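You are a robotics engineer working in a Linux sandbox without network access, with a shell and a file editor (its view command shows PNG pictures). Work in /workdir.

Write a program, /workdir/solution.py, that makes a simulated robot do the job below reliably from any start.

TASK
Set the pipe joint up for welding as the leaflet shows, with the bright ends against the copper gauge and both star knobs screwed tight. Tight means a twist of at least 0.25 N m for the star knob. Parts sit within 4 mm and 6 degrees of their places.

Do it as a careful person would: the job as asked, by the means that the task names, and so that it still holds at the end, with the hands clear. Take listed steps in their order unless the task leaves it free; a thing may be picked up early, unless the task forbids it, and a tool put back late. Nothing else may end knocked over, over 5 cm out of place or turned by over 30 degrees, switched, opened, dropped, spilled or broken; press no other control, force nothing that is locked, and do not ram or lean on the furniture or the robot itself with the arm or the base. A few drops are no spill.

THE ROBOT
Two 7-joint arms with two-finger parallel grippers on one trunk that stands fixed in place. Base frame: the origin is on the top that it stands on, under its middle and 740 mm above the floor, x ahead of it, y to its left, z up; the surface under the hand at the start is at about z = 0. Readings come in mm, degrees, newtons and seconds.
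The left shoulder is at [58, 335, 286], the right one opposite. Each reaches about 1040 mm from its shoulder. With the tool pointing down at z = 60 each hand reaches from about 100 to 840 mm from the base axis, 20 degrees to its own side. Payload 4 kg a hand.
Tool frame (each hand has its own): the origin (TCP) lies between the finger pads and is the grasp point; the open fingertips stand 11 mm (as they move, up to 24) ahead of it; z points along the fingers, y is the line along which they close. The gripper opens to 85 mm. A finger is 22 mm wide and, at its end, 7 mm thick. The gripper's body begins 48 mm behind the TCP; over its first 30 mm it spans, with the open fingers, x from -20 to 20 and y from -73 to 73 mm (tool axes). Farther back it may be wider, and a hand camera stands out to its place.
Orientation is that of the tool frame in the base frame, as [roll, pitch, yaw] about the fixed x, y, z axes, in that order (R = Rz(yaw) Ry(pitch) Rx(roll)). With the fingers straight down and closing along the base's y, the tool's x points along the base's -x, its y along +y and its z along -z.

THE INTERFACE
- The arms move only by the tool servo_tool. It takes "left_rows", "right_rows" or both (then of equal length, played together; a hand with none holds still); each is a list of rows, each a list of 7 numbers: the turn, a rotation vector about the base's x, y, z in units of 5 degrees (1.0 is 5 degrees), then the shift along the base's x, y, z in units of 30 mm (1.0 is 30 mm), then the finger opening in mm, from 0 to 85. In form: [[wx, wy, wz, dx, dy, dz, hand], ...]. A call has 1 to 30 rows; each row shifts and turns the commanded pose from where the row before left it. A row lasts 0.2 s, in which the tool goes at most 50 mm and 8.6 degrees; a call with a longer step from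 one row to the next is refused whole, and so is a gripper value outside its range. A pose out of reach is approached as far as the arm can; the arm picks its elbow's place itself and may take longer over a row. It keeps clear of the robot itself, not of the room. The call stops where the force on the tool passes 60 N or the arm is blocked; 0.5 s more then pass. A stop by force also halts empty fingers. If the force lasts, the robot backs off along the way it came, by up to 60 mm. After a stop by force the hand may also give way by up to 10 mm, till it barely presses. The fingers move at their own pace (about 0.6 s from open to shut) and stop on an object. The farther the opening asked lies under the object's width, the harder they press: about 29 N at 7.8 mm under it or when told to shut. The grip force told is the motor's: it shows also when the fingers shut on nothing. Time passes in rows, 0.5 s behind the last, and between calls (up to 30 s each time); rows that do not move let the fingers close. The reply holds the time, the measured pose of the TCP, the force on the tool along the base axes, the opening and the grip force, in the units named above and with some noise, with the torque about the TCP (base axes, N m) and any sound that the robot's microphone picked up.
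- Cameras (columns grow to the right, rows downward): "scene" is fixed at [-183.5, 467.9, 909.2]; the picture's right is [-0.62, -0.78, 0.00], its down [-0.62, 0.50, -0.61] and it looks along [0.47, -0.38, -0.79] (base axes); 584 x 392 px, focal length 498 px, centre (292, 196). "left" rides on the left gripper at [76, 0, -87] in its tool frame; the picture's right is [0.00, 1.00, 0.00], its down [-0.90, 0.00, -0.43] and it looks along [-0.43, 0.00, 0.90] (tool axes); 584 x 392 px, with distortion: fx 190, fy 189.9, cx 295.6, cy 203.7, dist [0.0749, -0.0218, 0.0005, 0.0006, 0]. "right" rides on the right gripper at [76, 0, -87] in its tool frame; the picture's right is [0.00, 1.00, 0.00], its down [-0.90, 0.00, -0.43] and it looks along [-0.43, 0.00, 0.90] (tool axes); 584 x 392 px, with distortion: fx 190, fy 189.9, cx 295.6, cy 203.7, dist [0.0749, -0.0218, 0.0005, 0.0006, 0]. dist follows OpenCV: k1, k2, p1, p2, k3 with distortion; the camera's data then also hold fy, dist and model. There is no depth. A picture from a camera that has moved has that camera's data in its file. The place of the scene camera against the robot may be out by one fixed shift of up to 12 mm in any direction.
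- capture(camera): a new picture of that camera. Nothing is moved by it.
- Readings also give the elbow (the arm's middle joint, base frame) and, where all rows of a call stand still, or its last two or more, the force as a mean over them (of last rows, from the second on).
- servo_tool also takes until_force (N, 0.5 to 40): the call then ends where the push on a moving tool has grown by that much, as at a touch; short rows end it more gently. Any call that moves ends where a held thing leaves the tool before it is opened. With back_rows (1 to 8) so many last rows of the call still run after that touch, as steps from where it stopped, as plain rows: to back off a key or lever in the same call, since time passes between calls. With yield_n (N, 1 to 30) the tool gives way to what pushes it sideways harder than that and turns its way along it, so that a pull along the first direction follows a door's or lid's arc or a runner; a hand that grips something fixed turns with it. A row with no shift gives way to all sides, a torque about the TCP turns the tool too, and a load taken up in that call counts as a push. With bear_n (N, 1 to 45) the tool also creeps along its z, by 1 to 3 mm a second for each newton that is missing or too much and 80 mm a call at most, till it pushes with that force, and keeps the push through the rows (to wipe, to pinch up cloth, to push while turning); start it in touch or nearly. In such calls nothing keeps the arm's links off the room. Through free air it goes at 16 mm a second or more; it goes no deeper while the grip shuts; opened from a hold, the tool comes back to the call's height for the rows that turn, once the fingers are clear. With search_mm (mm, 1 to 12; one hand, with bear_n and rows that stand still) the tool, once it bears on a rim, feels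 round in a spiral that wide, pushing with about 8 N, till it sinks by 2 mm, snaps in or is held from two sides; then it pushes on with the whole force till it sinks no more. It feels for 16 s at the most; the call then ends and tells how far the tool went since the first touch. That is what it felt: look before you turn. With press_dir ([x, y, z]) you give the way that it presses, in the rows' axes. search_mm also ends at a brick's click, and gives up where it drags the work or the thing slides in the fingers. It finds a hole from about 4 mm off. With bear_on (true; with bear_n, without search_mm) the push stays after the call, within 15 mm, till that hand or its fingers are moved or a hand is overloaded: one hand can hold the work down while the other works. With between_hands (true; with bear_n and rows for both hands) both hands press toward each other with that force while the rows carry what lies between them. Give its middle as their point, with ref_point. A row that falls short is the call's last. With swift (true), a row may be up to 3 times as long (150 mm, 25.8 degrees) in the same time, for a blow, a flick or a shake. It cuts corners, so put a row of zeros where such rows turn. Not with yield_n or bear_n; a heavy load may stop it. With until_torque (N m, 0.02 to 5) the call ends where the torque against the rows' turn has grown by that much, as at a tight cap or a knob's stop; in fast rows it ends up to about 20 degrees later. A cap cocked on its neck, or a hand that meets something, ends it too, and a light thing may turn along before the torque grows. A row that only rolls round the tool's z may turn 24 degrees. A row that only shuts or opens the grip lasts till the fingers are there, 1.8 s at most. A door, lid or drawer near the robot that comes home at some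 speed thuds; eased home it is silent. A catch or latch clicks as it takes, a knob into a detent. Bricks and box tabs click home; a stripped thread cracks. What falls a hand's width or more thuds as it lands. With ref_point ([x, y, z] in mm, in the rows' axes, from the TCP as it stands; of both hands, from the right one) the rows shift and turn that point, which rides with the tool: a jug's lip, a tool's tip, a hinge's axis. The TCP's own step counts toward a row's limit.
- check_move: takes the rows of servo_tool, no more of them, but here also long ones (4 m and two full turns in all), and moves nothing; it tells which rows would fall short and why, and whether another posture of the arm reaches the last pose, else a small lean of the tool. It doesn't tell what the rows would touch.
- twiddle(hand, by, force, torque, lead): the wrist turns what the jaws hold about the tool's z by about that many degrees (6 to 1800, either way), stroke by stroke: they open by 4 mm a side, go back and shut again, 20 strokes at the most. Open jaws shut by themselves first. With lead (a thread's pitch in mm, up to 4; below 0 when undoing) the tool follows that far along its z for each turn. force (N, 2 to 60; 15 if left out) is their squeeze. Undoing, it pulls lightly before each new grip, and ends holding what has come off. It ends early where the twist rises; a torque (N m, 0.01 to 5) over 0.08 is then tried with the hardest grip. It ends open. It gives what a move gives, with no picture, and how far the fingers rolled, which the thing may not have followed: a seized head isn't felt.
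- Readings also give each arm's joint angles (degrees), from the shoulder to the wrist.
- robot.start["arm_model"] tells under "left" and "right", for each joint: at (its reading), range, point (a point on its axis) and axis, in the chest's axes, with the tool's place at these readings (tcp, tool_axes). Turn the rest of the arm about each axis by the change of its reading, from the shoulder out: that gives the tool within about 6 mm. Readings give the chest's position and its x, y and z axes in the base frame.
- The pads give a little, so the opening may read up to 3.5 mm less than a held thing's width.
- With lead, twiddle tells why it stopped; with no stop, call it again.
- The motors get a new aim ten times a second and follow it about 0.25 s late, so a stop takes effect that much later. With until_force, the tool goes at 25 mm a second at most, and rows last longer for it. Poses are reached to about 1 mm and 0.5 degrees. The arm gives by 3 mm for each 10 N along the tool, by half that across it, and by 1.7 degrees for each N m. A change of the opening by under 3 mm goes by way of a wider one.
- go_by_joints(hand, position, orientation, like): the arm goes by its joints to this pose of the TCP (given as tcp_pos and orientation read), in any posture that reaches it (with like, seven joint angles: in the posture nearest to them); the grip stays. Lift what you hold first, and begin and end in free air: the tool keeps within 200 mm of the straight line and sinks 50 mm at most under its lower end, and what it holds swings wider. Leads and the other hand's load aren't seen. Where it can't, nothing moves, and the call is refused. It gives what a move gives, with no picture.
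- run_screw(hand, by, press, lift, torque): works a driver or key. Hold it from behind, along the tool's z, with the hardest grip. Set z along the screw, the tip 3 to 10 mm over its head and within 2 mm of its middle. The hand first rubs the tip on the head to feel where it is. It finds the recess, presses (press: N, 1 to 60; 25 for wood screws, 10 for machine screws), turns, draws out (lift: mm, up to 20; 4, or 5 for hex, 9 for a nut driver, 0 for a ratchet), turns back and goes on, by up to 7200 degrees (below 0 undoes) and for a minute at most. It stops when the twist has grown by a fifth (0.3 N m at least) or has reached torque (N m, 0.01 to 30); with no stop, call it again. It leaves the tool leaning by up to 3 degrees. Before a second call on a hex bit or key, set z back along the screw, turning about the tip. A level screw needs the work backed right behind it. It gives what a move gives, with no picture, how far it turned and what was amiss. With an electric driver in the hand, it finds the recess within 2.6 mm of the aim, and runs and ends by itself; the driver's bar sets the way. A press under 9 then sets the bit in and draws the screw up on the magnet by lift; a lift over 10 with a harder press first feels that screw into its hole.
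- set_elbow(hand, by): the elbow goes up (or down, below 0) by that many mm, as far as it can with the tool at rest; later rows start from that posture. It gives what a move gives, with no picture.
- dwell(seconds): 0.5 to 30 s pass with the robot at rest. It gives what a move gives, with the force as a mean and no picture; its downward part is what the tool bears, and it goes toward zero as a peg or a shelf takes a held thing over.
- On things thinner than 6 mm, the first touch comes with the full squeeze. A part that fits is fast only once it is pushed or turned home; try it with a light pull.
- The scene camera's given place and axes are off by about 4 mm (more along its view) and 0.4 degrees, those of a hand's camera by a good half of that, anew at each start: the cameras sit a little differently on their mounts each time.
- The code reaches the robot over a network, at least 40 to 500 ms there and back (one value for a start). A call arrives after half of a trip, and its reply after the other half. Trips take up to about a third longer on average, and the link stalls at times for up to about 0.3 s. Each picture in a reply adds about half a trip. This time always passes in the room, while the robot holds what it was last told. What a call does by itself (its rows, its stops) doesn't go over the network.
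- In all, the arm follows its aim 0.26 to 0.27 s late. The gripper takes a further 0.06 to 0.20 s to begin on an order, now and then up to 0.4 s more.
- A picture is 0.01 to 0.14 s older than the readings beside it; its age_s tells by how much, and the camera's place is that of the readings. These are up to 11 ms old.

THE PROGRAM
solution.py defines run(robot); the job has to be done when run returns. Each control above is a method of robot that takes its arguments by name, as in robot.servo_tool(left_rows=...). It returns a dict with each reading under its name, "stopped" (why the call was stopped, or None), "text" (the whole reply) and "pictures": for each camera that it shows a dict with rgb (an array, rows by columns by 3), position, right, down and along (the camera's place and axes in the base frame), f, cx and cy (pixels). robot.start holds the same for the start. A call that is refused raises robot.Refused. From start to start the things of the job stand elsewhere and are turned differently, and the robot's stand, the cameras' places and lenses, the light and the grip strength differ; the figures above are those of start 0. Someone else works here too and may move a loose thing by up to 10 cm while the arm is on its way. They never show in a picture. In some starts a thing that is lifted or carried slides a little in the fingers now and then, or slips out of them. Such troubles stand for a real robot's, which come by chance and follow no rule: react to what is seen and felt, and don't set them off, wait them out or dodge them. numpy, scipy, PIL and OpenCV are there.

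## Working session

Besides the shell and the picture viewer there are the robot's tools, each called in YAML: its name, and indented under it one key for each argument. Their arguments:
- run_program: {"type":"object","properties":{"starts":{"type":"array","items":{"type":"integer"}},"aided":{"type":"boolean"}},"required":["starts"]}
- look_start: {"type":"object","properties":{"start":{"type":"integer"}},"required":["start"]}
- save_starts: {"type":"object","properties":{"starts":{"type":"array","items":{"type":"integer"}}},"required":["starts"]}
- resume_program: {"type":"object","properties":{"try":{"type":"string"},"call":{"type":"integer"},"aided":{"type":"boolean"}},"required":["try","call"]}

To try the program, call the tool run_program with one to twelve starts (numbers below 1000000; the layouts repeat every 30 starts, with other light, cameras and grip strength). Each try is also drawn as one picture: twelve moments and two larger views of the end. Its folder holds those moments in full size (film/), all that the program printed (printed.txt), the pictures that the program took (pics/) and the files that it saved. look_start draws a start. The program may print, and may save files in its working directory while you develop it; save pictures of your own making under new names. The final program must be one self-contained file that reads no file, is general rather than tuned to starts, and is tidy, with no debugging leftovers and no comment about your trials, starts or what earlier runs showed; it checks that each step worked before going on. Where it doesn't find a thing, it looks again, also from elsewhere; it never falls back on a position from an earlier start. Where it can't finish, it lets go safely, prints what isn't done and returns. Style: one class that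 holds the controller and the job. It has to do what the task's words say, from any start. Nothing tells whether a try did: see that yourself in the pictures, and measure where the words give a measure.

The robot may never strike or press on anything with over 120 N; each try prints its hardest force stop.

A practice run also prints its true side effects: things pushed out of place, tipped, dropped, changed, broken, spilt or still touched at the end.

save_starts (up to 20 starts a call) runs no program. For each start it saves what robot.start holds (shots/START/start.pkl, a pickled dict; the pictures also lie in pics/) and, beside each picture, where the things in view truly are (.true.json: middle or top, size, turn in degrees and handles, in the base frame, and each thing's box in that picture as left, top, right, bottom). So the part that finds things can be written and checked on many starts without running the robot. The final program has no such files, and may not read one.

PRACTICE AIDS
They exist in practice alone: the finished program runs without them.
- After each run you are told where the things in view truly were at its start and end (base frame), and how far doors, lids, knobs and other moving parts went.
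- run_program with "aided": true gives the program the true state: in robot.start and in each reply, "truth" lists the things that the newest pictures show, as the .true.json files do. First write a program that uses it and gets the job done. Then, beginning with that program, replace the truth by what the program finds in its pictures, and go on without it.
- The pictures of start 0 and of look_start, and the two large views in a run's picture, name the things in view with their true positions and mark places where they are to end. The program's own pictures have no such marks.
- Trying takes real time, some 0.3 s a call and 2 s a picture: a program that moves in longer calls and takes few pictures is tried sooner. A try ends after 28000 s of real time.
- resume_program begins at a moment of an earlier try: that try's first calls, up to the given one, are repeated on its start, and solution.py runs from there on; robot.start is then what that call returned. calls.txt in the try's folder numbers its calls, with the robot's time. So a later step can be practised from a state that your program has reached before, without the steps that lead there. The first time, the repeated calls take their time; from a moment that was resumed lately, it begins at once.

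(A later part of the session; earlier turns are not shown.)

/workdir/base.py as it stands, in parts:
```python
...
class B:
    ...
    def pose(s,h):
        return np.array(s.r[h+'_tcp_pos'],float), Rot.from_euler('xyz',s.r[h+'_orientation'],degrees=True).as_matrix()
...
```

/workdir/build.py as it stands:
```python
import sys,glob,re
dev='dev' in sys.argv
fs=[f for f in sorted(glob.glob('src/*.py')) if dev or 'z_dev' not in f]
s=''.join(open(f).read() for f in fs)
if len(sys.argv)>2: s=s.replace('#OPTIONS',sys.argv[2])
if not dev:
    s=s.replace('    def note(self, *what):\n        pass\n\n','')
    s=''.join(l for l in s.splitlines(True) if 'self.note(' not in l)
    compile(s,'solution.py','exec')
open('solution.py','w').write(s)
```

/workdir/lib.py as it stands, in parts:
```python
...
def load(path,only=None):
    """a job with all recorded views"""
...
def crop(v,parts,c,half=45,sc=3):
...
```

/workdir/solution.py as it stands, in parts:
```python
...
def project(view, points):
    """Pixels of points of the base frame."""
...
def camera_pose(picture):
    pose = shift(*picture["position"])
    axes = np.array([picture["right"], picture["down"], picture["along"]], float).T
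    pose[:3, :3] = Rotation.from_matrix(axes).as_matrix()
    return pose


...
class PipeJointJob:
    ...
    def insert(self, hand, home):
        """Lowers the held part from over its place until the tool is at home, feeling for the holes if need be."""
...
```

run_program:
  starts: [46,47,48,49,50,51,52,53,54,55,56,57]

```text
start 46: the program ran to its end; ended at 1334 s after 514 calls; force stops 0; side effects: none; picture: runs/025_start46/film.png
truly, at the start (base frame, mm): gold vee block middle [425.0, 401.0, 23.0], turned 16.0 degrees; red stop pin middle [179.0, 229.0, 31.0], turned 31.0 degrees; steel pipe end middle [359.0, 210.0, 30.0], turned 0.0 degrees; blue clamp strap middle [440.0, 210.0, 25.0], turned 0.0 degrees; gold vee block middle [180.0, -156.0, 23.0], turned 7.0 degrees; red stop pin middle [462.0, -427.0, 40.0], turned 81.0 degrees; steel pipe end middle [351.0, -312.0, 30.0], turned -177.0 degrees; blue clamp strap middle [431.0, -307.0, 25.0], turned 3.0 degrees; copper gap gauge middle [440.0, 320.0, 57.0], turned -90.0 degrees; star knob middle [233.0, 421.0, 11.0], turned 55.0 degrees; star knob middle [334.0, -419.0, 20.0], turned 152.0 degrees; fixture plate middle [365.0, -50.0, 60.0], turned -90.0 degrees; fixture parts board middle [364.0, -351.0, 14.0], turned -87.0 degrees; fixture parts board middle [370.0, 250.0, 14.0], turned -90.0 degrees; leaflet middle [627.0, 25.0, 133.0], turned -91.0 degrees; red tape gun middle [509.0, -550.0, 29.0], turned 0.0 degrees
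truly, at the end (base frame, mm): gold vee block middle [350.0, -1.0, 37.0], turned -90.0 degrees; red stop pin middle [349.0, -176.0, 45.0], turned -78.0 degrees; steel pipe end middle [350.0, -106.0, 70.0], turned 180.0 degrees; blue clamp strap middle [392.0, 0.0, 97.0], turned -90.0 degrees; gold vee block middle [350.0, -100.0, 37.0], turned 90.0 degrees; red stop pin middle [351.0, 74.0, 45.0], turned 66.0 degrees; steel pipe end middle [350.0, 7.0, 69.0], turned 0.0 degrees; blue clamp strap middle [392.0, -101.0, 97.0], turned -90.0 degrees; copper gap gauge middle [349.0, -50.0, 78.0], turned -90.0 degrees; star knob middle [395.0, 0.0, 114.0], turned 171.0 degrees; star knob middle [395.0, -100.0, 114.0], turned -149.0 degrees
setback: the star knob does not go into its place
setback: the star knob does not go into its place

start 47: the program ran to its end; ended at 1245 s after 498 calls; force stops 0; side effects: none; picture: runs/025_start47/film.png
truly, at the start (base frame, mm): gold vee block middle [191.0, 110.0, 23.0], turned 110.0 degrees; red stop pin middle [240.0, 453.0, 40.0], turned -3.0 degrees; steel pipe end middle [347.0, 308.0, 30.0], turned -5.0 degrees; blue clamp strap middle [427.0, 301.0, 25.0], turned -5.0 degrees; gold vee block middle [179.0, -232.0, 23.0], turned 156.0 degrees; red stop pin middle [213.0, -32.0, 31.0], turned 40.0 degrees; steel pipe end middle [348.0, -203.0, 30.0], turned -178.0 degrees; blue clamp strap middle [428.0, -200.0, 25.0], turned 2.0 degrees; copper gap gauge middle [437.0, 410.0, 57.0], turned -95.0 degrees; star knob middle [296.0, 478.0, 12.0], turned 73.0 degrees; star knob middle [297.0, -439.0, 11.0], turned -12.0 degrees; leaflet middle [625.0, 50.0, 133.0], turned -90.0 degrees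; fixture plate middle [365.0, 50.0, 60.0], turned -90.0 degrees; fixture parts board middle [360.0, -243.0, 14.0], turned -88.0 degrees; fixture parts board middle [361.0, 347.0, 14.0], turned -95.0 degrees; red tape gun middle [509.0, -449.0, 29.0], turned 0.0 degrees
truly, at the end (base frame, mm): gold vee block middle [350.0, 0.0, 37.0], turned 89.0 degrees; red stop pin middle [351.0, -76.0, 45.0], turned 165.0 degrees; steel pipe end middle [350.0, 109.0, 70.0], turned 0.0 degrees; blue clamp strap middle [391.0, -1.0, 97.0], turned -90.0 degrees; gold vee block middle [350.0, 101.0, 37.0], turned -90.0 degrees; red stop pin middle [350.0, 176.0, 45.0], turned -5.0 degrees; steel pipe end middle [350.0, -6.0, 69.0], turned 179.0 degrees; blue clamp strap middle [391.0, 101.0, 97.0], turned -90.0 degrees; copper gap gauge middle [350.0, 51.0, 78.0], turned -90.0 degrees; star knob middle [395.0, 100.0, 114.0], turned -5.0 degrees; star knob middle [395.0, 0.0, 114.0], turned 62.0 degrees

start 48: the program ran to its end; ended at 1459 s after 623 calls; force stops 0; side effects: none; picture: runs/025_start48/film.png
truly, at the start (base frame, mm): gold vee block middle [276.0, 349.0, 34.0], turned -90.0 degrees; red stop pin middle [207.0, 193.0, 31.0], turned -14.0 degrees; steel pipe end middle [361.0, 354.0, 30.0], turned 0.0 degrees; blue clamp strap middle [441.0, 354.0, 25.0], turned 0.0 degrees; gold vee block middle [187.0, -59.0, 23.0], turned 21.0 degrees; red stop pin middle [261.0, -341.0, 31.0], turned -77.0 degrees; steel pipe end middle [359.0, -160.0, 30.0], turned 180.0 degrees; blue clamp strap middle [440.0, -160.0, 25.0], turned 0.0 degrees; copper gap gauge middle [441.0, 464.0, 57.0], turned -90.0 degrees; star knob middle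 [342.0, 563.0, 11.0], turned -126.0 degrees; star knob middle [197.0, -246.0, 11.0], turned -2.0 degrees; fixture parts board middle [371.0, 394.0, 14.0], turned -90.0 degrees; fixture plate middle [365.0, 100.0, 60.0], turned -90.0 degrees; contact tip box middle [535.0, 650.0, 14.0], turned -90.0 degrees; gas nozzle box middle [615.0, 650.0, 18.0], turned -90.0 degrees; leaflet middle [625.0, 100.0, 133.0], turned -90.0 degrees
truly, at the end (base frame, mm): gold vee block middle [350.0, 50.0, 37.0], turned 90.0 degrees; red stop pin middle [351.0, 225.0, 45.0], turned -54.0 degrees; steel pipe end middle [351.0, 157.0, 70.0], turned 0.0 degrees; blue clamp strap middle [392.0, 149.0, 97.0], turned -90.0 degrees; gold vee block middle [351.0, 150.0, 37.0], turned -90.0 degrees; red stop pin middle [351.0, -25.0, 45.0], turned -147.0 degrees; steel pipe end middle [350.0, 44.0, 69.0], turned 0.0 degrees; blue clamp strap middle [391.0, 49.0, 97.0], turned -90.0 degrees; copper gap gauge middle [350.0, 101.0, 78.0], turned -90.0 degrees; star knob middle [395.0, 150.0, 114.0], turned 41.0 degrees; star knob middle [395.0, 50.0, 114.0], turned -16.0 degrees
setback: the right arm was stopped on its way: stopped (right hand): the held thing left the tool; the commanded pose is now the measured one
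setback: the right arm was stopped on its way: stopped (right hand): the held thing left the tool; the commanded pose is now the measured one
setback: the right arm was stopped on its way: stopped (right hand): the held thing left the tool; the commanded pose is now the measured one

start 49: the program ran to its end; ended at 1254 s after 509 calls; force stops 0; side effects: none; picture: runs/025_start49/film.png
truly, at the start (base frame, mm): gold vee block middle [179.0, 334.0, 23.0], turned 168.0 degrees; red stop pin middle [204.0, 228.0, 31.0], turned -71.0 degrees; steel pipe end middle [359.0, 210.0, 30.0], turned 0.0 degrees; blue clamp strap middle [440.0, 210.0, 25.0], turned 0.0 degrees; gold vee block middle [183.0, 2.0, 23.0], turned 81.0 degrees; red stop pin middle [427.0, -404.0, 40.0], turned -90.0 degrees; steel pipe end middle [335.0, -300.0, 30.0], turned -180.0 degrees; blue clamp strap middle [416.0, -300.0, 25.0], turned 0.0 degrees; copper gap gauge middle [440.0, 320.0, 57.0], turned -90.0 degrees; star knob middle [312.0, 374.0, 12.0], turned 6.0 degrees; star knob middle [466.0, -354.0, 20.0], turned 99.0 degrees; fixture parts board middle [370.0, 250.0, 14.0], turned -90.0 degrees; leaflet middle [623.0, -122.0, 133.0], turned -91.0 degrees; fixture plate middle [365.0, -50.0, 60.0], turned -90.0 degrees; contact tip box middle [535.0, 500.0, 14.0], turned -90.0 degrees; gas nozzle box middle [615.0, 500.0, 18.0], turned -90.0 degrees
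truly, at the end (base frame, mm): gold vee block middle [350.0, 0.0, 37.0], turned 90.0 degrees; red stop pin middle [351.0, -176.0, 45.0], turned 166.0 degrees; steel pipe end middle [350.0, 9.0, 69.0], turned 0.0 degrees; blue clamp strap middle [392.0, -1.0, 97.0], turned -89.0 degrees; gold vee block middle [350.0, -100.0, 37.0], turned 90.0 degrees; steel pipe end middle [350.0, -106.0, 69.0], turned -180.0 degrees; blue clamp strap middle [392.0, -100.0, 97.0], turned -90.0 degrees; copper gap gauge middle [350.0, -49.0, 78.0], turned -90.0 degrees; star knob middle [395.0, 0.0, 114.0], turned 139.0 degrees; star knob middle [395.0, -100.0, 114.0], turned 68.0 degrees
setback: the fingers did not get round the star knob: stopped in row 9 (left hand): the force on the tool changed by as much as was asked; the commanded pose now lies on the row's line, as far along as the tool got

start 50: the program ran to its end; ended at 1330 s after 479 calls; force stops 0; side effects: none; picture: runs/025_start50/film.png
truly, at the start (base frame, mm): gold vee block middle [189.0, 198.0, 23.0], turned -150.0 degrees; red stop pin middle [472.0, 477.0, 31.0], turned 133.0 degrees; steel pipe end middle [359.0, 310.0, 30.0], turned 0.0 degrees; blue clamp strap middle [440.0, 310.0, 25.0], turned 0.0 degrees; gold vee block middle [189.0, -207.0, 23.0], turned 18.0 degrees; red stop pin middle [370.0, -125.0, 31.0], turned 179.0 degrees; steel pipe end middle [359.0, -210.0, 30.0], turned 180.0 degrees; blue clamp strap middle [440.0, -210.0, 25.0], turned 0.0 degrees; copper gap gauge middle [440.0, 420.0, 57.0], turned -90.0 degrees; star knob middle [381.0, 473.0, 12.0], turned -19.0 degrees; star knob middle [426.0, -333.0, 20.0], turned -123.0 degrees; fixture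 plate middle [365.0, 50.0, 60.0], turned -90.0 degrees; fixture parts board middle [370.0, 350.0, 14.0], turned -90.0 degrees; leaflet middle [625.0, 50.0, 133.0], turned -90.0 degrees; fixture parts board middle [370.0, -250.0, 14.0], turned -90.0 degrees
truly, at the end (base frame, mm): gold vee block middle [350.0, 99.0, 37.0], turned 90.0 degrees; red stop pin middle [351.0, 174.0, 45.0], turned 179.0 degrees; steel pipe end middle [350.0, 106.0, 69.0], turned 0.0 degrees; blue clamp strap middle [391.0, 99.0, 97.0], turned -90.0 degrees; gold vee block middle [350.0, 0.0, 37.0], turned 90.0 degrees; red stop pin middle [351.0, -76.0, 45.0], turned 105.0 degrees; steel pipe end middle [350.0, -9.0, 69.0], turned -180.0 degrees; blue clamp strap middle [392.0, 0.0, 97.0], turned -90.0 degrees; copper gap gauge middle [350.0, 48.0, 78.0], turned -90.0 degrees; star knob middle [395.0, 100.0, 114.0], turned 140.0 degrees; star knob middle [395.0, 0.0, 114.0], turned -145.0 degrees

start 51: the program ran to its end; ended at 1274 s after 493 calls; force stops 0; side effects: none; picture: runs/025_start51/film.png
truly, at the start (base frame, mm): gold vee block middle [150.0, 165.0, 23.0], turned 161.0 degrees; red stop pin middle [158.0, 435.0, 31.0], turned 35.0 degrees; steel pipe end middle [309.0, 310.0, 30.0], turned 0.0 degrees; blue clamp strap middle [390.0, 310.0, 25.0], turned 0.0 degrees; gold vee block middle [159.0, -73.0, 23.0], turned -96.0 degrees; red stop pin middle [437.0, -85.0, 31.0], turned 70.0 degrees; steel pipe end middle [309.0, -218.0, 30.0], turned 179.0 degrees; blue clamp strap middle [390.0, -220.0, 25.0], turned -1.0 degrees; copper gap gauge middle [390.0, 420.0, 57.0], turned -90.0 degrees; star knob middle [320.0, 401.0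, 20.0], turned 78.0 degrees; star knob middle [178.0, -346.0, 20.0], turned 66.0 degrees; leaflet middle [575.0, 50.0, 133.0], turned -90.0 degrees; fixture plate middle [315.0, 50.0, 60.0], turned -90.0 degrees; fixture parts board middle [319.0, -258.0, 14.0], turned -91.0 degrees; fixture parts board middle [320.0, 350.0, 14.0], turned -90.0 degrees; red tape gun middle [459.0, -449.0, 29.0], turned 0.0 degrees
truly, at the end (base frame, mm): gold vee block middle [300.0, 0.0, 37.0], turned 90.0 degrees; red stop pin middle [299.0, -76.0, 45.0], turned -135.0 degrees; steel pipe end middle [299.0, 106.0, 69.0], turned 0.0 degrees; blue clamp strap middle [342.0, 0.0, 97.0], turned -90.0 degrees; gold vee block middle [299.0, 100.0, 37.0], turned -90.0 degrees; steel pipe end middle [300.0, -9.0, 69.0], turned -180.0 degrees; blue clamp strap middle [341.0, 101.0, 97.0], turned -90.0 degrees; copper gap gauge middle [300.0, 48.0, 78.0], turned -90.0 degrees; star knob middle [345.0, 100.0, 114.0], turned 159.0 degrees; star knob middle [345.0, 0.0, 114.0], turned -151.0 degrees

start 52: the program ran to its end; ended at 1335 s after 477 calls; force stops 0; side effects: none; picture: runs/025_start52/film.png
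truly, at the start (base frame, mm): gold vee block middle [187.0, 257.0, 23.0], turned -123.0 degrees; red stop pin middle [518.0, 326.0, 31.0], turned -102.0 degrees; steel pipe end middle [359.0, 260.0, 30.0], turned 0.0 degrees; blue clamp strap middle [440.0, 260.0, 25.0], turned 0.0 degrees; gold vee block middle [184.0, -281.0, 23.0], turned -5.0 degrees; red stop pin middle [443.0, -379.0, 40.0], turned 21.0 degrees; steel pipe end middle [359.0, -260.0, 30.0], turned 180.0 degrees; blue clamp strap middle [440.0, -260.0, 25.0], turned 0.0 degrees; copper gap gauge middle [440.0, 370.0, 57.0], turned -90.0 degrees; star knob middle [345.0, 364.0, 20.0], turned -173.0 degrees; star knob middle [75.0, -246.0, 11.0], turned -9.0 degrees; fixture parts board middle [370.0, 300.0, 14.0], turned -90.0 degrees; leaflet middle [625.0, 0.0, 133.0], turned -90.0 degrees; fixture plate middle [365.0, 0.0, 60.0], turned -90.0 degrees; fixture parts board middle [370.0, -300.0, 14.0], turned -90.0 degrees; contact tip box middle [535.0, 550.0, 14.0], turned -90.0 degrees
truly, at the end (base frame, mm): gold vee block middle [350.0, -49.0, 37.0], turned -90.0 degrees; red stop pin middle [350.0, -125.0, 45.0], turned 114.0 degrees; steel pipe end middle [350.0, -56.0, 69.0], turned -180.0 degrees; blue clamp strap middle [392.0, 50.0, 97.0], turned -90.0 degrees; gold vee block middle [350.0, 51.0, 37.0], turned 90.0 degrees; red stop pin middle [350.0, 126.0, 45.0], turned 102.0 degrees; steel pipe end middle [350.0, 57.0, 69.0], turned 0.0 degrees; blue clamp strap middle [392.0, -50.0, 97.0], turned -90.0 degrees; copper gap gauge middle [350.0, 0.0, 78.0], turned -90.0 degrees; star knob middle [395.0, 50.0, 114.0], turned 57.0 degrees; star knob middle [395.0, -50.0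, 114.0], turned 115.0 degrees

start 53: the program ran to its end; ended at 1293 s after 500 calls; force stops 0; side effects: none; picture: runs/025_start53/film.png
truly, at the start (base frame, mm): gold vee block middle [310.0, 501.0, 23.0], turned 58.0 degrees; red stop pin middle [470.0, 409.0, 31.0], turned -96.0 degrees; steel pipe end middle [309.0, 310.0, 30.0], turned 0.0 degrees; blue clamp strap middle [390.0, 310.0, 25.0], turned 0.0 degrees; gold vee block middle [157.0, -110.0, 23.0], turned 160.0 degrees; red stop pin middle [399.0, -327.0, 40.0], turned 103.0 degrees; steel pipe end middle [309.0, -210.0, 30.0], turned 180.0 degrees; blue clamp strap middle [390.0, -210.0, 25.0], turned 0.0 degrees; copper gap gauge middle [390.0, 420.0, 57.0], turned -90.0 degrees; star knob middle [310.0, 405.0, 20.0], turned -139.0 degrees; star knob middle [143.0, -228.0, 11.0], turned -51.0 degrees; fixture parts board middle [320.0, 350.0, 14.0], turned -90.0 degrees; contact tip box middle [485.0, 600.0, 14.0], turned -90.0 degrees; gas nozzle box middle [565.0, 600.0, 18.0], turned -90.0 degrees; leaflet middle [575.0, 50.0, 133.0], turned -90.0 degrees; fixture plate middle [315.0, 50.0, 60.0], turned -90.0 degrees
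truly, at the end (base frame, mm): gold vee block middle [301.0, 99.0, 37.0], turned -90.0 degrees; red stop pin middle [300.0, -76.0, 45.0], turned -150.0 degrees; steel pipe end middle [301.0, 106.0, 69.0], turned 0.0 degrees; blue clamp strap middle [341.0, -1.0, 97.0], turned -90.0 degrees; gold vee block middle [300.0, -1.0, 37.0], turned 90.0 degrees; red stop pin middle [301.0, 176.0, 45.0], turned -159.0 degrees; steel pipe end middle [300.0, -8.0, 69.0], turned 180.0 degrees; blue clamp strap middle [341.0, 101.0, 97.0], turned -91.0 degrees; copper gap gauge middle [300.0, 50.0, 78.0], turned -90.0 degrees; star knob middle [345.0, 100.0, 114.0], turned 126.0 degrees; star knob middle [345.0, 0.0, 114.0], turned -98.0 degrees
setback: the vee block is no longer where it was

start 54: the program ran to its end; ended at 1334 s after 518 calls; force stops 0; side effects: none; picture: runs/025_start54/film.png
truly, at the start (base frame, mm): gold vee block middle [157.0, 276.0, 23.0], turned -172.0 degrees; red stop pin middle [454.0, 463.0, 40.0], turned 33.0 degrees; steel pipe end middle [309.0, 360.0, 30.0], turned 0.0 degrees; blue clamp strap middle [390.0, 360.0, 25.0], turned 0.0 degrees; gold vee block middle [367.0, -272.0, 32.0], turned 87.0 degrees; red stop pin middle [140.0, -150.0, 31.0], turned 14.0 degrees; steel pipe end middle [309.0, -160.0, 30.0], turned 180.0 degrees; blue clamp strap middle [390.0, -160.0, 25.0], turned 0.0 degrees; copper gap gauge middle [390.0, 470.0, 57.0], turned -90.0 degrees; star knob middle [288.0, 499.0, 20.0], turned -169.0 degrees; star knob middle [222.0, -348.0, 11.0], turned -33.0 degrees; fixture plate middle [315.0, 100.0, 60.0], turned -90.0 degrees; leaflet middle [575.0, 100.0, 133.0], turned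 -90.0 degrees; fixture parts board middle [320.0, -200.0, 14.0], turned -90.0 degrees; fixture parts board middle [320.0, 400.0, 14.0], turned -90.0 degrees; contact tip box middle [485.0, 650.0, 14.0], turned -90.0 degrees
truly, at the end (base frame, mm): gold vee block middle [300.0, 150.0, 37.0], turned 90.0 degrees; red stop pin middle [299.0, -26.0, 45.0], turned -48.0 degrees; steel pipe end middle [301.0, 43.0, 69.0], turned -180.0 degrees; blue clamp strap middle [341.0, 150.0, 97.0], turned -90.0 degrees; gold vee block middle [301.0, 50.0, 37.0], turned 90.0 degrees; red stop pin middle [299.0, 225.0, 45.0], turned 134.0 degrees; steel pipe end middle [300.0, 156.0, 69.0], turned 0.0 degrees; blue clamp strap middle [341.0, 49.0, 97.0], turned -90.0 degrees; copper gap gauge middle [300.0, 99.0, 78.0], turned -90.0 degrees; star knob middle [345.0, 150.0, 114.0], turned -59.0 degrees; star knob middle [345.0, 50.0, 114.0], turned 92.0 degrees
setback: the left arm was stopped on its way: stopped (left hand): the held thing left the tool; the commanded pose is now the measured one
setback: the left arm was stopped on its way: stopped (left hand): the held thing left the tool; the commanded pose is now the measured one

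start 55: the program ran to its end; ended at 1454 s after 572 calls; force stops 0; side effects: none; picture: runs/025_start55/film.png
truly, at the start (base frame, mm): gold vee block middle [481.0, 359.0, 23.0], turned 82.0 degrees; red stop pin middle [129.0, 252.0, 31.0], turned 104.0 degrees; steel pipe end middle [302.0, 262.0, 30.0], turned 0.0 degrees; blue clamp strap middle [383.0, 261.0, 25.0], turned 0.0 degrees; gold vee block middle [145.0, -189.0, 23.0], turned 162.0 degrees; red stop pin middle [157.0, -374.0, 31.0], turned -21.0 degrees; steel pipe end middle [309.0, -260.0, 30.0], turned 180.0 degrees; blue clamp strap middle [390.0, -260.0, 25.0], turned 0.0 degrees; copper gap gauge middle [384.0, 371.0, 57.0], turned -90.0 degrees; star knob middle [330.0, 368.0, 20.0], turned -66.0 degrees; star knob middle [275.0, -385.0, 20.0], turned -39.0 degrees; leaflet middle [573.0, 48.0, 133.0], turned -92.0 degrees; fixture parts board middle [313.0, 302.0, 14.0], turned -90.0 degrees; fixture plate middle [315.0, 0.0, 60.0], turned -90.0 degrees; fixture parts board middle [320.0, -300.0, 14.0], turned -90.0 degrees
truly, at the end (base frame, mm): gold vee block middle [300.0, 50.0, 37.0], turned -90.0 degrees; red stop pin middle [300.0, 125.0, 45.0], turned -153.0 degrees; steel pipe end middle [300.0, 56.0, 69.0], turned 0.0 degrees; blue clamp strap middle [342.0, 49.0, 97.0], turned -90.0 degrees; gold vee block middle [300.0, -50.0, 37.0], turned -90.0 degrees; red stop pin middle [300.0, -126.0, 45.0], turned 95.0 degrees; steel pipe end middle [300.0, -58.0, 69.0], turned -180.0 degrees; blue clamp strap middle [341.0, -50.0, 97.0], turned -90.0 degrees; copper gap gauge middle [300.0, -1.0, 78.0], turned -90.0 degrees; star knob middle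 [345.0, 50.0, 114.0], turned -114.0 degrees; star knob middle [345.0, -50.0, 114.0], turned -31.0 degrees
setback: the fingers did not get round the star knob: stopped in row 9 (left hand): the force on the tool changed by as much as was asked; the commanded pose now lies on the row's line, as far along as the tool got

start 56: the program ran to its end; ended at 1384 s after 494 calls; force stops 0; side effects: none; picture: runs/025_start56/film.png
truly, at the start (base frame, mm): gold vee block middle [293.0, 511.0, 23.0], turned 67.0 degrees; steel pipe end middle [309.0, 296.0, 30.0], turned 0.0 degrees; blue clamp strap middle [390.0, 296.0, 25.0], turned 0.0 degrees; gold vee block middle [126.0, -131.0, 23.0], turned -48.0 degrees; red stop pin middle [453.0, -236.0, 40.0], turned -140.0 degrees; steel pipe end middle [309.0, -210.0, 30.0], turned -180.0 degrees; blue clamp strap middle [390.0, -210.0, 25.0], turned 0.0 degrees; copper gap gauge middle [390.0, 406.0, 57.0], turned -90.0 degrees; star knob middle [298.0, 405.0, 20.0], turned 93.0 degrees; star knob middle [281.0, -350.0, 20.0], turned -68.0 degrees; leaflet middle [577.0, 53.0, 133.0], turned -90.0 degrees; fixture plate middle [315.0, 50.0, 60.0], turned -90.0 degrees; contact tip box middle [485.0, 600.0, 14.0], turned -90.0 degrees; fixture parts board middle [320.0, 336.0, 14.0], turned -90.0 degrees; fixture parts board middle [320.0, -250.0, 14.0], turned -90.0 degrees; gas nozzle box middle [565.0, 600.0, 18.0], turned -90.0 degrees
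truly, at the end (base frame, mm): gold vee block middle [300.0, 100.0, 37.0], turned -90.0 degrees; red stop pin middle [300.0, -76.0, 45.0], turned 134.0 degrees; steel pipe end middle [300.0, 106.0, 69.0], turned 0.0 degrees; blue clamp strap middle [340.0, 0.0, 97.0], turned -90.0 degrees; gold vee block middle [300.0, 0.0, 37.0], turned -90.0 degrees; red stop pin middle [300.0, 174.0, 45.0], turned -136.0 degrees; steel pipe end middle [300.0, -9.0, 69.0], turned -180.0 degrees; blue clamp strap middle [342.0, 100.0, 97.0], turned -90.0 degrees; copper gap gauge middle [300.0, 49.0, 78.0], turned -90.0 degrees; star knob middle [345.0, 100.0, 114.0], turned -129.0 degrees; star knob middle [345.0, 0.0, 114.0], turned 37.0 degrees

start 57: the program ran to its end; ended at 1247 s after 480 calls; force stops 0; side effects: none; picture: runs/025_start57/film.png
truly, at the start (base frame, mm): gold vee block middle [202.0, -35.0, 23.0], turned 164.0 degrees; red stop pin middle [469.0, 351.0, 31.0], turned 37.0 degrees; steel pipe end middle [359.0, 160.0, 30.0], turned 0.0 degrees; blue clamp strap middle [440.0, 160.0, 25.0], turned 0.0 degrees; gold vee block middle [256.0, -347.0, 34.0], turned -91.0 degrees; red stop pin middle [248.0, -130.0, 31.0], turned 0.0 degrees; steel pipe end middle [340.0, -353.0, 30.0], turned 179.0 degrees; blue clamp strap middle [421.0, -355.0, 25.0], turned -1.0 degrees; copper gap gauge middle [440.0, 270.0, 57.0], turned -90.0 degrees; star knob middle [405.0, 362.0, 11.0], turned -159.0 degrees; star knob middle [372.0, -498.0, 20.0], turned 88.0 degrees; leaflet middle [625.0, -100.0, 133.0], turned -90.0 degrees; red tape gun middle [509.0, -599.0, 29.0], turned 0.0 degrees; fixture plate middle [365.0, -100.0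, 60.0], turned -90.0 degrees; fixture parts board middle [350.0, -394.0, 14.0], turned -91.0 degrees; fixture parts board middle [370.0, 200.0, 14.0], turned -90.0 degrees
truly, at the end (base frame, mm): gold vee block middle [350.0, -149.0, 37.0], turned -90.0 degrees; red stop pin middle [351.0, 25.0, 45.0], turned 39.0 degrees; steel pipe end middle [350.0, -156.0, 69.0], turned 180.0 degrees; blue clamp strap middle [392.0, -150.0, 97.0], turned -90.0 degrees; gold vee block middle [350.0, -49.0, 37.0], turned 90.0 degrees; red stop pin middle [351.0, -225.0, 45.0], turned -56.0 degrees; steel pipe end middle [350.0, -42.0, 69.0], turned 0.0 degrees; blue clamp strap middle [392.0, -50.0, 97.0], turned -90.0 degrees; copper gap gauge middle [350.0, -99.0, 78.0], turned -90.0 degrees; star knob middle [395.0, -50.0, 114.0], turned 154.0 degrees; star knob middle [395.0, -150.0, 114.0], turned 61.0 degrees
```

```bash
cd /workdir && ls runs/025_start49 runs/025_start49/film && ls runs/025_start49/pics | tail -4 && ls runs/025_start49/pics | wc -l
```

```text
runs/025_start49:
calls.txt
film
film.png
pics
printed.txt
solution.py

runs/025_start49/film:
00_0s.png
01_38s.png
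02_66s.png
03_145s.png
04_217s.png
05_277s.png
06_386s.png
07_478s.png
08_657s.png
09_943s.png
10_1048s.png
11_1254s.png
541_left.json
541_left.png
542_right.json
542_right.png
200
```

View /workdir/runs/025_start49/film.png

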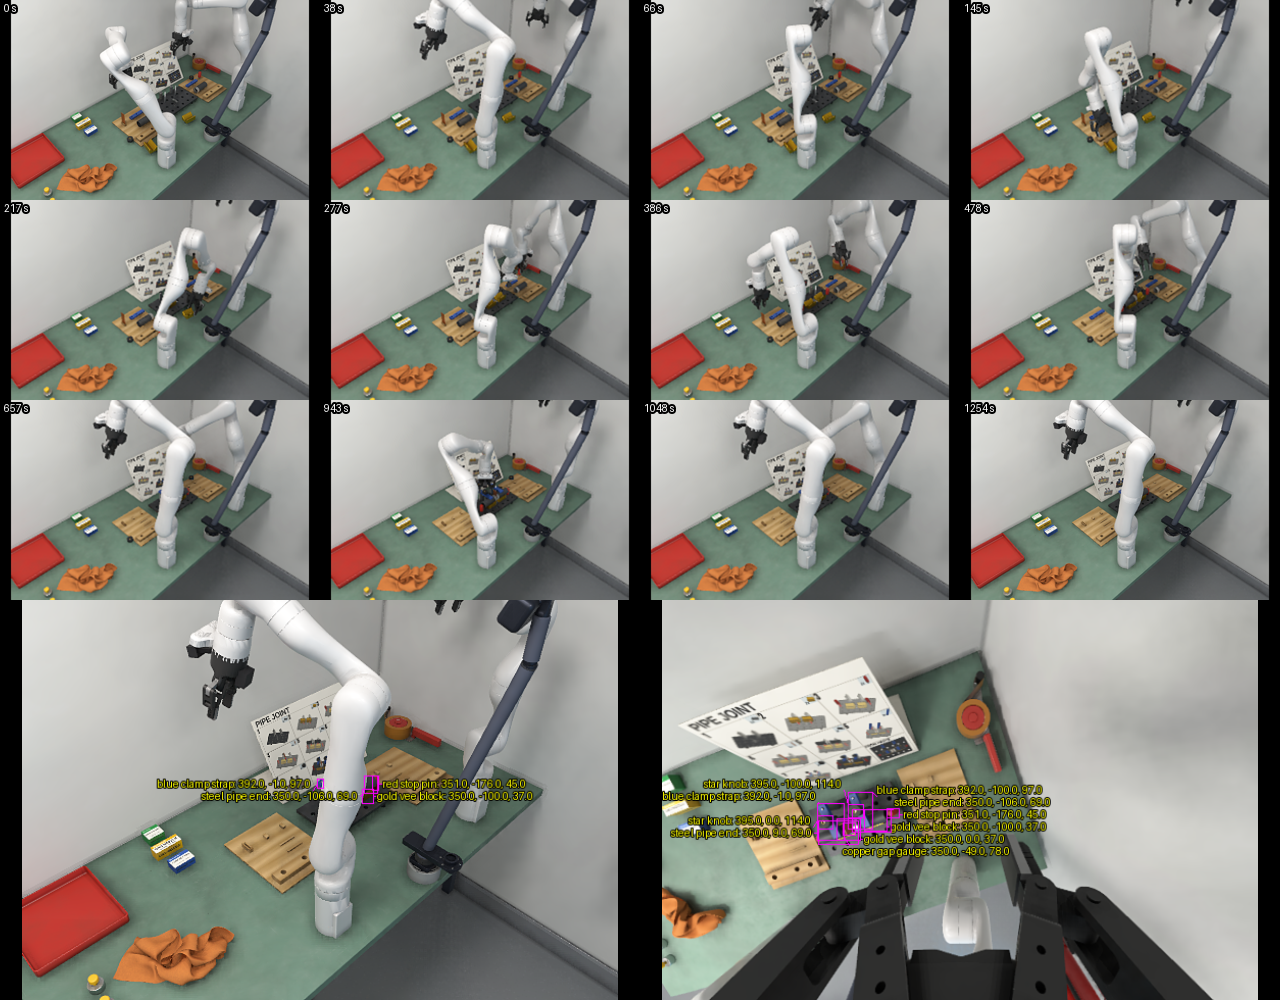

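```bash
cd /workdir && python3 - <<'EOF'
import cv2,glob,numpy as np
rows=[]
for s in (49,51):
    fs=sorted(glob.glob(f'runs/025_start{s}/pics/*.png'))[-4:]
    rows.append(np.hstack([cv2.imread(f)[:300,92:492] for f in fs]))
cv2.imwrite('v/a.png',np.vstack(rows))
EOF
```

```text
(no output)
```

View /workdir/v/a.png

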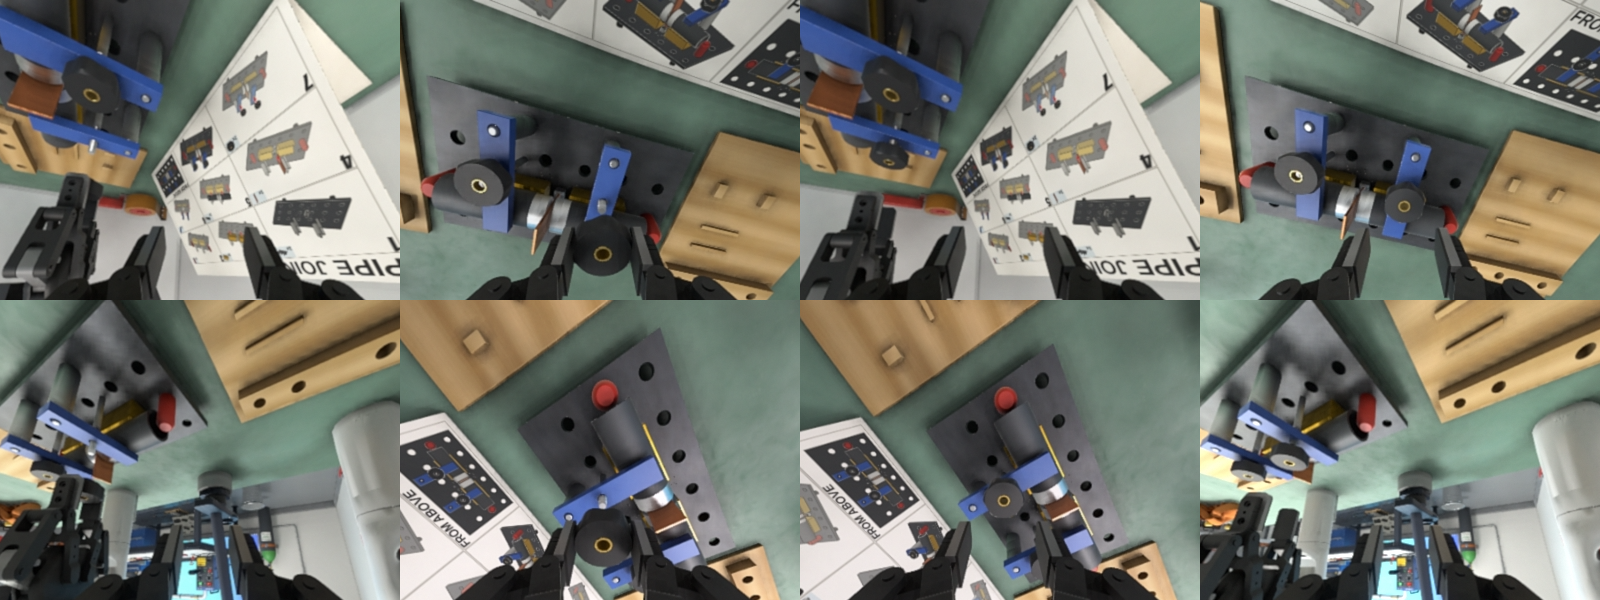

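```bash
cd /workdir && cat > crop.py <<'EOF'
# crop.py RUN_startS x y z [n] [half]: latest n hand pictures that show a point
import sys,glob,json,cv2,numpy as np
from types import SimpleNamespace as NS
sys.path.insert(0,'.')
import importlib.util
spec=importlib.util.spec_from_file_location('s','runs/025_start46/solution.py'); s=importlib.util.module_from_spec(spec); spec.loader.exec_module(s)
p=np.array(sys.argv[2:5],float); n=int(sys.argv[5]) if len(sys.argv)>5 else 6; half=float(sys.argv[6]) if len(sys.argv)>6 else 45
out=[]
for f in sorted(glob.glob(f'runs/{sys.argv[1]}/pics/*.png'),key=lambda f:int(f.split('/')[-1].split('_')[0]))[::-1]:
    c=json.load(open(f[:-3]+'json'))
    if 'dist' not in c: continue
    v=NS(pose=s.camera_pose(c),lens=np.array([[c['f'],0,c['cx']],[0,c['fy'],c['cy']],[0,0,1]]),dist=np.array(c['dist']))
    d=(p-v.pose[:3,3])@v.pose[:3,2]; u=s.project(v,p)
    if d<50 or d>330 or not(30<u[0]<554 and 25<u[1]<300): continue
    r=half*c['f']/d; k=130/r
    im=cv2.warpAffine(cv2.imread(f),np.array([[k,0,130-k*u[0]],[0,k,130-k*u[1]]]),(260,260),flags=cv2.INTER_CUBIC)
    cv2.drawMarker(im,(130,130),(0,255,0),cv2.MARKER_CROSS,8); cv2.putText(im,f.split('/')[-1],(3,14),0,.5,(0,255,255)); out.append(im)
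    if len(out)==n: break
cv2.imwrite('v/a.png',np.hstack(out))
EOF
python3 crop.py 025_start51 300 175 65 5
```

```text
(no output)
```

View /workdir/v/a.png

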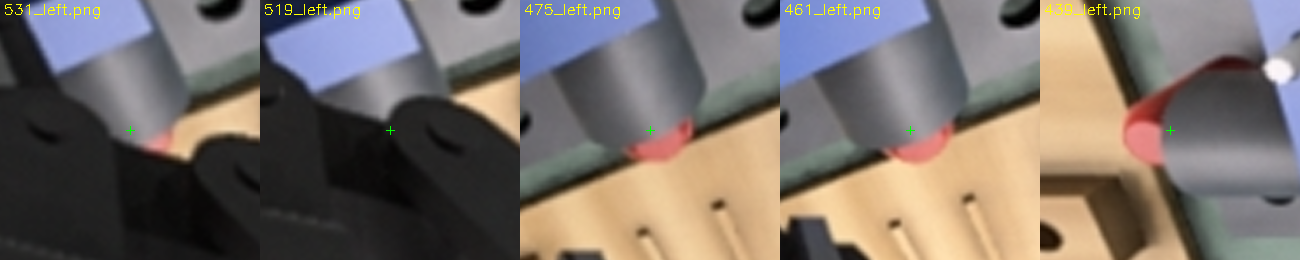

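```bash
cd /workdir && cp solution.py /tmp/solution_025.py; cp -r src /tmp/src_v6; for r in runs/018_*; do echo $r; grep -E "closed|verify (pipe|gauge)|pressed \[" $r/log.txt | sed 's/  */ /g' | cut -c1-130; done; grep -h "verify pipe" runs/014_*/log.txt | sed 's/  */ /g' | cut -d']' -f3- | tr '\n' ';'
```

```text
runs/018_start23
runs/018_start24
[626 v67 c316] verify gauge [66. 45. 41.] [ 0.8 -2.3 -1.3] 3.1
[686 v72 c348] pressed [0.8 0.2 1.2] 0.2017998279300342 [-0.2, -1.3, 2.6]
[690 v74 c353] verify pipe [72. 68. 64. 41.] [-0.5 0.4 2.8] 1.7
runs/018_start25
runs/018_start26
[475 v57 c240] verify gauge [69. 50. 44.] [ 0.8 0.5 -2.9] 2.3
runs/018_start27
[456 v59 c252] verify gauge [70. 62. 49.] [-0.2 -1.2 -2.2] 0.9
[526 v64 c288] pressed [-0.1 -0.2 1.9] 0.18322254995690984 [1.4, -1.5, 2.7]
[530 v66 c293] verify pipe [74. 68. 41. 42.] [-0.4 -0.2 0.6] 1.2
[648 v75 c349] closed 1.002742189999145 [-0.4, -3.0, -3.8]
[650 v75 c350] pressed [-0.9 0.9 2.1] 0.9027428814750607 [-0.3, -5.4, 1.0]
[654 v77 c355] verify pipe [71. 68. 67. 44.] [-0.3 0.9 -0.3] 0.6
runs/018_start28
runs/018_start29
[1242 v119 c622] verify gauge [92. 90. 59.] [ 0.7 -0.8 -1.5] 1.5
runs/018_start39
runs/018_start40
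[438 v55 c231] verify gauge [78. 67. 57.] [-0.1 0.7 -2.3] 0.3
[752 v90 c372] pressed [-0.1 -0. 0.1] -0.022381384141503268 [-1.0, -1.6, 2.9]
[756 v92 c377] verify pipe [81. 76. 49. 54.] [0. 0.3 0.2] 0.6
 [ 0.1 -0.3 -1.2] 0.4; [-0. -0.2 0.2] 0.5; [0. 1. 0.8] 0.2; [ 0.3 -0.6 0.4] 0.4; [ 0.4 -0.1 -0.4] 0.3; [-0.4 -0.5 0.7] 0.2; [-0.1 0.7 0.2] 0.2; [1.1 0.8 1. ] 0.3; [ 0.4 0.8 -0.4] 0.6; [0.5 1.2 0.4] 0.7; [-0.6 -0.5 0.5] 0.7; [0.2 0. 1.3] 1.0; [ 0.1 -0.9 -1.1] 0.9; [ 0.6 0.4 -0.7] 0.2; [-0.4 0.7 1.3] 0.4; [ 0.4 -0.3 2.1] 1.5; [-0.5 -0.8 -0.7] 1.7; [0.2 0.6 0. ] 1.8; [-0.6 0.2 -0.7] 1.7; [ 0.2 1.5 -0.2] 1.7; [-0.2 0.3 -0.4] 0.3; [ 0. -0.9 -1.7] 0.3; [-0.7 -0. -0.1] 0.5; [0.7 0.9 1.3] 0.3;
```

```bash
cd /workdir && grep -n "def lay_pipe" -A24 runs/014_start30/solution.py; grep -h -E "pressed \[|closed|nudged" runs/014_*/log.txt | sed 's/  */ /g' | cut -c1-110
```

```text
1480:    def lay_pipe(self, hand, home):
1481-        """Lowers the held pipe between gauge and pin, giving way to both; the second one closes the joint up."""
1482-        inward = self.held[hand].goal[:3, 2]
1483-        beside = shift(*-10 * inward) @ home
1484-        self.align(hand, shift(z=max((self.tool(hand) - home)[2, 3], PIPE.entry + 10)) @ beside)
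1485-        self.align(hand, shift(z=PIPE.entry + 4) @ beside, 10, until_force=6)
1486-        self.align(hand, shift(z=PIPE.entry + 2) @ home, 3)
1487-        for force in (3, 3, 3, 4, 6, 8, 10):
1488-            self.sink(hand, home[2, 3] - 4, force)
1489-            if (self.tool(hand) - home)[2, 3] < 3.5:
1490-                break
1491-            push = np.dot(self.readings[hand + "_ft_force"], inward)
1492-            self.glide(hand, shift(*np.clip(0.3 * push, -1, 1) * inward) @ self.tool(hand))
1493-        else:
1494-            raise RuntimeError("the pipe does not go into its vee block")
1495-        if self.missing(PIPE, self.placed) == 1:
1496-            self.glide(hand, shift(z=0.8) @ self.tool(hand))
1497-            stopped = self.glide(hand, shift(*3.5 * inward) @ self.tool(hand), 0.25, until_force=2)
1498-            self.note("closed", bool(stopped), (self.tool(hand) - home)[:3, 3] @ inward, self.readings[hand + "_ft_force"])
1499-        self.press_down(hand, 6)
1500-        self.note("pressed", self.tool(hand)[:3, 3] - home[:3, 3], (self.tool(hand) - home)[:3, 3] @ inward, self.readings[hand + "_ft_force"])
1501-
1502-    def sink(self, hand, height, force):
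1503-        """Lowers the tool toward a height until the held part touches."""
1504-        self.check_hold(hand)
[466 v62 c245] pressed [-0.1 0.2 0.2] 0.17988359084706615 [-1.2, -0.7, 3.4]
[535 v69 c285] closed True 0.824924153973415 [-0.2, 0.4, -4.5]
[537 v69 c286] pressed [-0.1 -0.2 1. ] 0.22564171582482734 [-0.8, 1.0, 3.5]
[537 v60 c257] pressed [ 0.5 -0.7 0.2] -0.7426181591414572 [-0.2, -3.4, 3.1]
[618 v67 c300] closed True -0.03212913068657138 [0.3, -0.3, -3.6]
[619 v67 c301] pressed [0.8 0.1 0.8] -0.13217395435595744 [-1.1, -0.1, 2.8]
[469 v60 c259] pressed [ 0.3 -0.1 1. ] 0.098764951394233 [-1.1, -1.3, 1.5]
[543 v67 c306] closed True -0.8081713545144676 [0.9, -1.0, -3.6]
[544 v67 c307] pressed [-0.4 -1. 1. ] -1.0058252242535688 [0.4, -2.3, 5.0]
[696 v72 c332] pressed [0.1 0.8 0.5] -0.7747923817832841 [-0.4, -0.5, 3.7]
[785 v79 c375] closed True 1.4974547142539707 [-0.4, -1.1, -3.6]
[786 v79 c376] pressed [0.5 0.7 1.6] 0.6975776436927115 [-0.8, 0.2, 4.0]
[548 v60 c268] pressed [0.3 0.7 0.3] -0.7320678852996262 [-2.0, 0.0, 4.4]
[649 v67 c312] closed True 1.9321356689438436 [0.0, -0.4, -2.7]
[650 v67 c313] pressed [0.1 1.4 1.1] 1.4320200906702756 [-0.3, 0.7, 3.7]
[560 v60 c264] pressed [-0.6 0.4 0.5] -0.37487965823564934 [-0.5, -1.6, 4.4]
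[670 v69 c315] closed True 0.694760645058373 [0.8, -0.7, -3.6]
[672 v69 c316] pressed [-0.9 -0.1 -2.6] -0.10471849628884601 [-0.6, 1.3, 4.4]
[521 v60 c251] pressed [ 0. -0.4 0.4] -0.39810785912039653 [-0.8, -5.3, 3.0]
[602 v67 c297] closed True -1.4867887649798328 [-0.8, 1.0, -3.6]
[604 v67 c298] pressed [0.3 1.7 0.3] -1.6870884888767321 [-2.1, 0.3, 4.7]
[503 v62 c260] pressed [0.1 0.3 1.6] -0.3360709461864315 [-1.4, -1.3, 3.7]
[581 v69 c298] closed True 0.466164963596097 [-0.5, -0.3, -3.3]
[582 v69 c299] pressed [0.2 0.6 0.6] 0.5660818371658101 [-0.9, 1.7, 3.1]
[568 v60 c267] pressed [0.1 0.2 1.2] -0.17217811007690015 [-0.7, -1.4, 3.9]
[672 v70 c315] closed True 0.6909087007370835 [-0.4, -1.7, -3.1]
[674 v70 c316] pressed [ 0. 0.3 -2.8] 0.2908362206567948 [-1.6, 1.9, 3.4]
[481 v60 c265] pressed [-1. 0.9 0.6] -0.8641215309243009 [1.8, -1.7, 4.9]
[572 v67 c311] closed True 1.6902546687536633 [-0.6, -1.7, -3.0]
[573 v67 c312] pressed [-0.4 1.4 1.2] 1.3905154857434778 [-1.3, 0.0, 3.1]
[630 v72 c316] pressed [0. 0.3 1.2] -0.3000814639871167 [-0.2, 0.9, 3.4]
[715 v79 c370] closed True 0.22421534145125538 [0.6, -1.8, -3.3]
[716 v79 c371] pressed [-0.1 -0.2 2.6] -0.1756921024026058 [-0.3, -3.3, 2.8]
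[596 v71 c319] pressed [0.1 0.1 1. ] -0.07536158919537654 [1.1, -1.5, 2.5]
[667 v78 c362] closed True -1.3115033137592118 [-0.1, -1.0, -2.5]
[669 v78 c363] pressed [ 0.8 -1.4 -0.4] -1.4112873829495518 [-1.6, -2.4, 5.5]
```

```bash
cd /workdir && python3 build.py dev && ls runs/025_start46/pics | grep png | tail -32 | tr '\n' ' '; echo; awk '$1>=395' runs/025_start46/calls.txt | awk '{printf "%s:%s:%s ", $1,$2,substr($4,1,3)}'
```

```text
373_left.png 383_left.png 384_right.png 386_right.png 391_left.png 401_right.png 408_left.png 409_right.png 422_left.png 423_right.png 425_left.png 427_left.png 433_left.png 444_right.png 445_left.png 448_right.png 449_left.png 463_left.png 464_right.png 484_right.png 486_right.png 492_right.png 502_left.png 503_right.png 519_left.png 520_right.png 535_left.png 536_right.png 539_left.png 540_right.png 551_left.png 552_right.png 
395:725.4:go_ 396:728.0:go_ 397:732.5:go_ 398:732.6:cap 399:732.8:cap 400:737.8:go_ 401:741.2:go_ 402:741.3:cap 403:741.5:cap 404:742.6:ser 405:743.4:ser 406:744.2:ser 407:746.0:ser 408:746.8:ser 409:747.6:ser 410:749.3:ser 411:750.8:ser 412:752.2:ser 413:756.9:ser 414:758.2:ser 415:759.6:ser 416:760.6:ser 417:760.7:cap 418:760.9:cap 419:765.1:go_ 420:766.5:go_ 421:767.7:ser 422:770.7:ser 423:771.5:ser 424:772.3:ser 425:822.7:twi 426:882.4:twi 427:943.1:twi 428:968.2:twi 429:969.5:ser 430:971.0:ser 431:972.0:ser 432:974.3:go_ 433:976.6:go_ 434:976.7:cap 435:981.1:go_ 436:981.2:cap 437:984.3:go_ 438:985.7:ser 439:987.0:ser 440:987.8:ser 441:988.6:ser 442:988.7:cap 443:991.2:ser 444:992.6:ser 445:994.2:ser 446:997.5:go_ 447:999.1:go_ 448:1002.2:go_ 449:1007.6:go_ 450:1010.2:go_ 451:1010.3:cap 452:1010.5:cap 453:1014.7:ser 454:1015.5:ser 455:1016.4:ser 456:1018.3:ser 457:1019.5:ser 458:1020.9:ser 459:1022.3:ser 460:1027.0:ser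 461:1028.2:ser 462:1030.8:go_ 463:1033.9:go_ 464:1037.0:go_ 465:1037.9:go_ 466:1043.3:go_ 467:1045.9:go_ 468:1046.0:cap 469:1046.1:cap 470:1050.2:ser 471:1051.9:ser 472:1053.0:ser 473:1054.4:ser 474:1055.8:ser 475:1060.7:ser 476:1062.0:ser 477:1064.6:go_ 478:1067.7:go_ 479:1070.8:go_ 480:1071.6:go_ 481:1077.0:go_ 482:1079.6:go_ 483:1079.7:cap 484:1079.9:cap 485:1091.5:go_ 486:1094.0:go_ 487:1094.1:cap 488:1094.3:cap 489:1100.4:ser 490:1102.1:ser 491:1102.9:ser 492:1103.7:ser 493:1106.1:ser 494:1107.5:ser 495:1109.2:ser 496:1110.7:ser 497:1111.5:ser 498:1111.6:cap 499:1111.7:cap 500:1114.7:go_ 501:1117.6:go_ 502:1120.4:go_ 503:1122.5:go_ 504:1123.8:ser 505:1126.8:ser 506:1178.6:twi 507:1239.3:twi 508:1300.2:twi 509:1325.4:twi 510:1326.8:ser 511:1328.2:ser 512:1329.2:ser 513:1331.6:go_ 514:1334.0:go_ 
```

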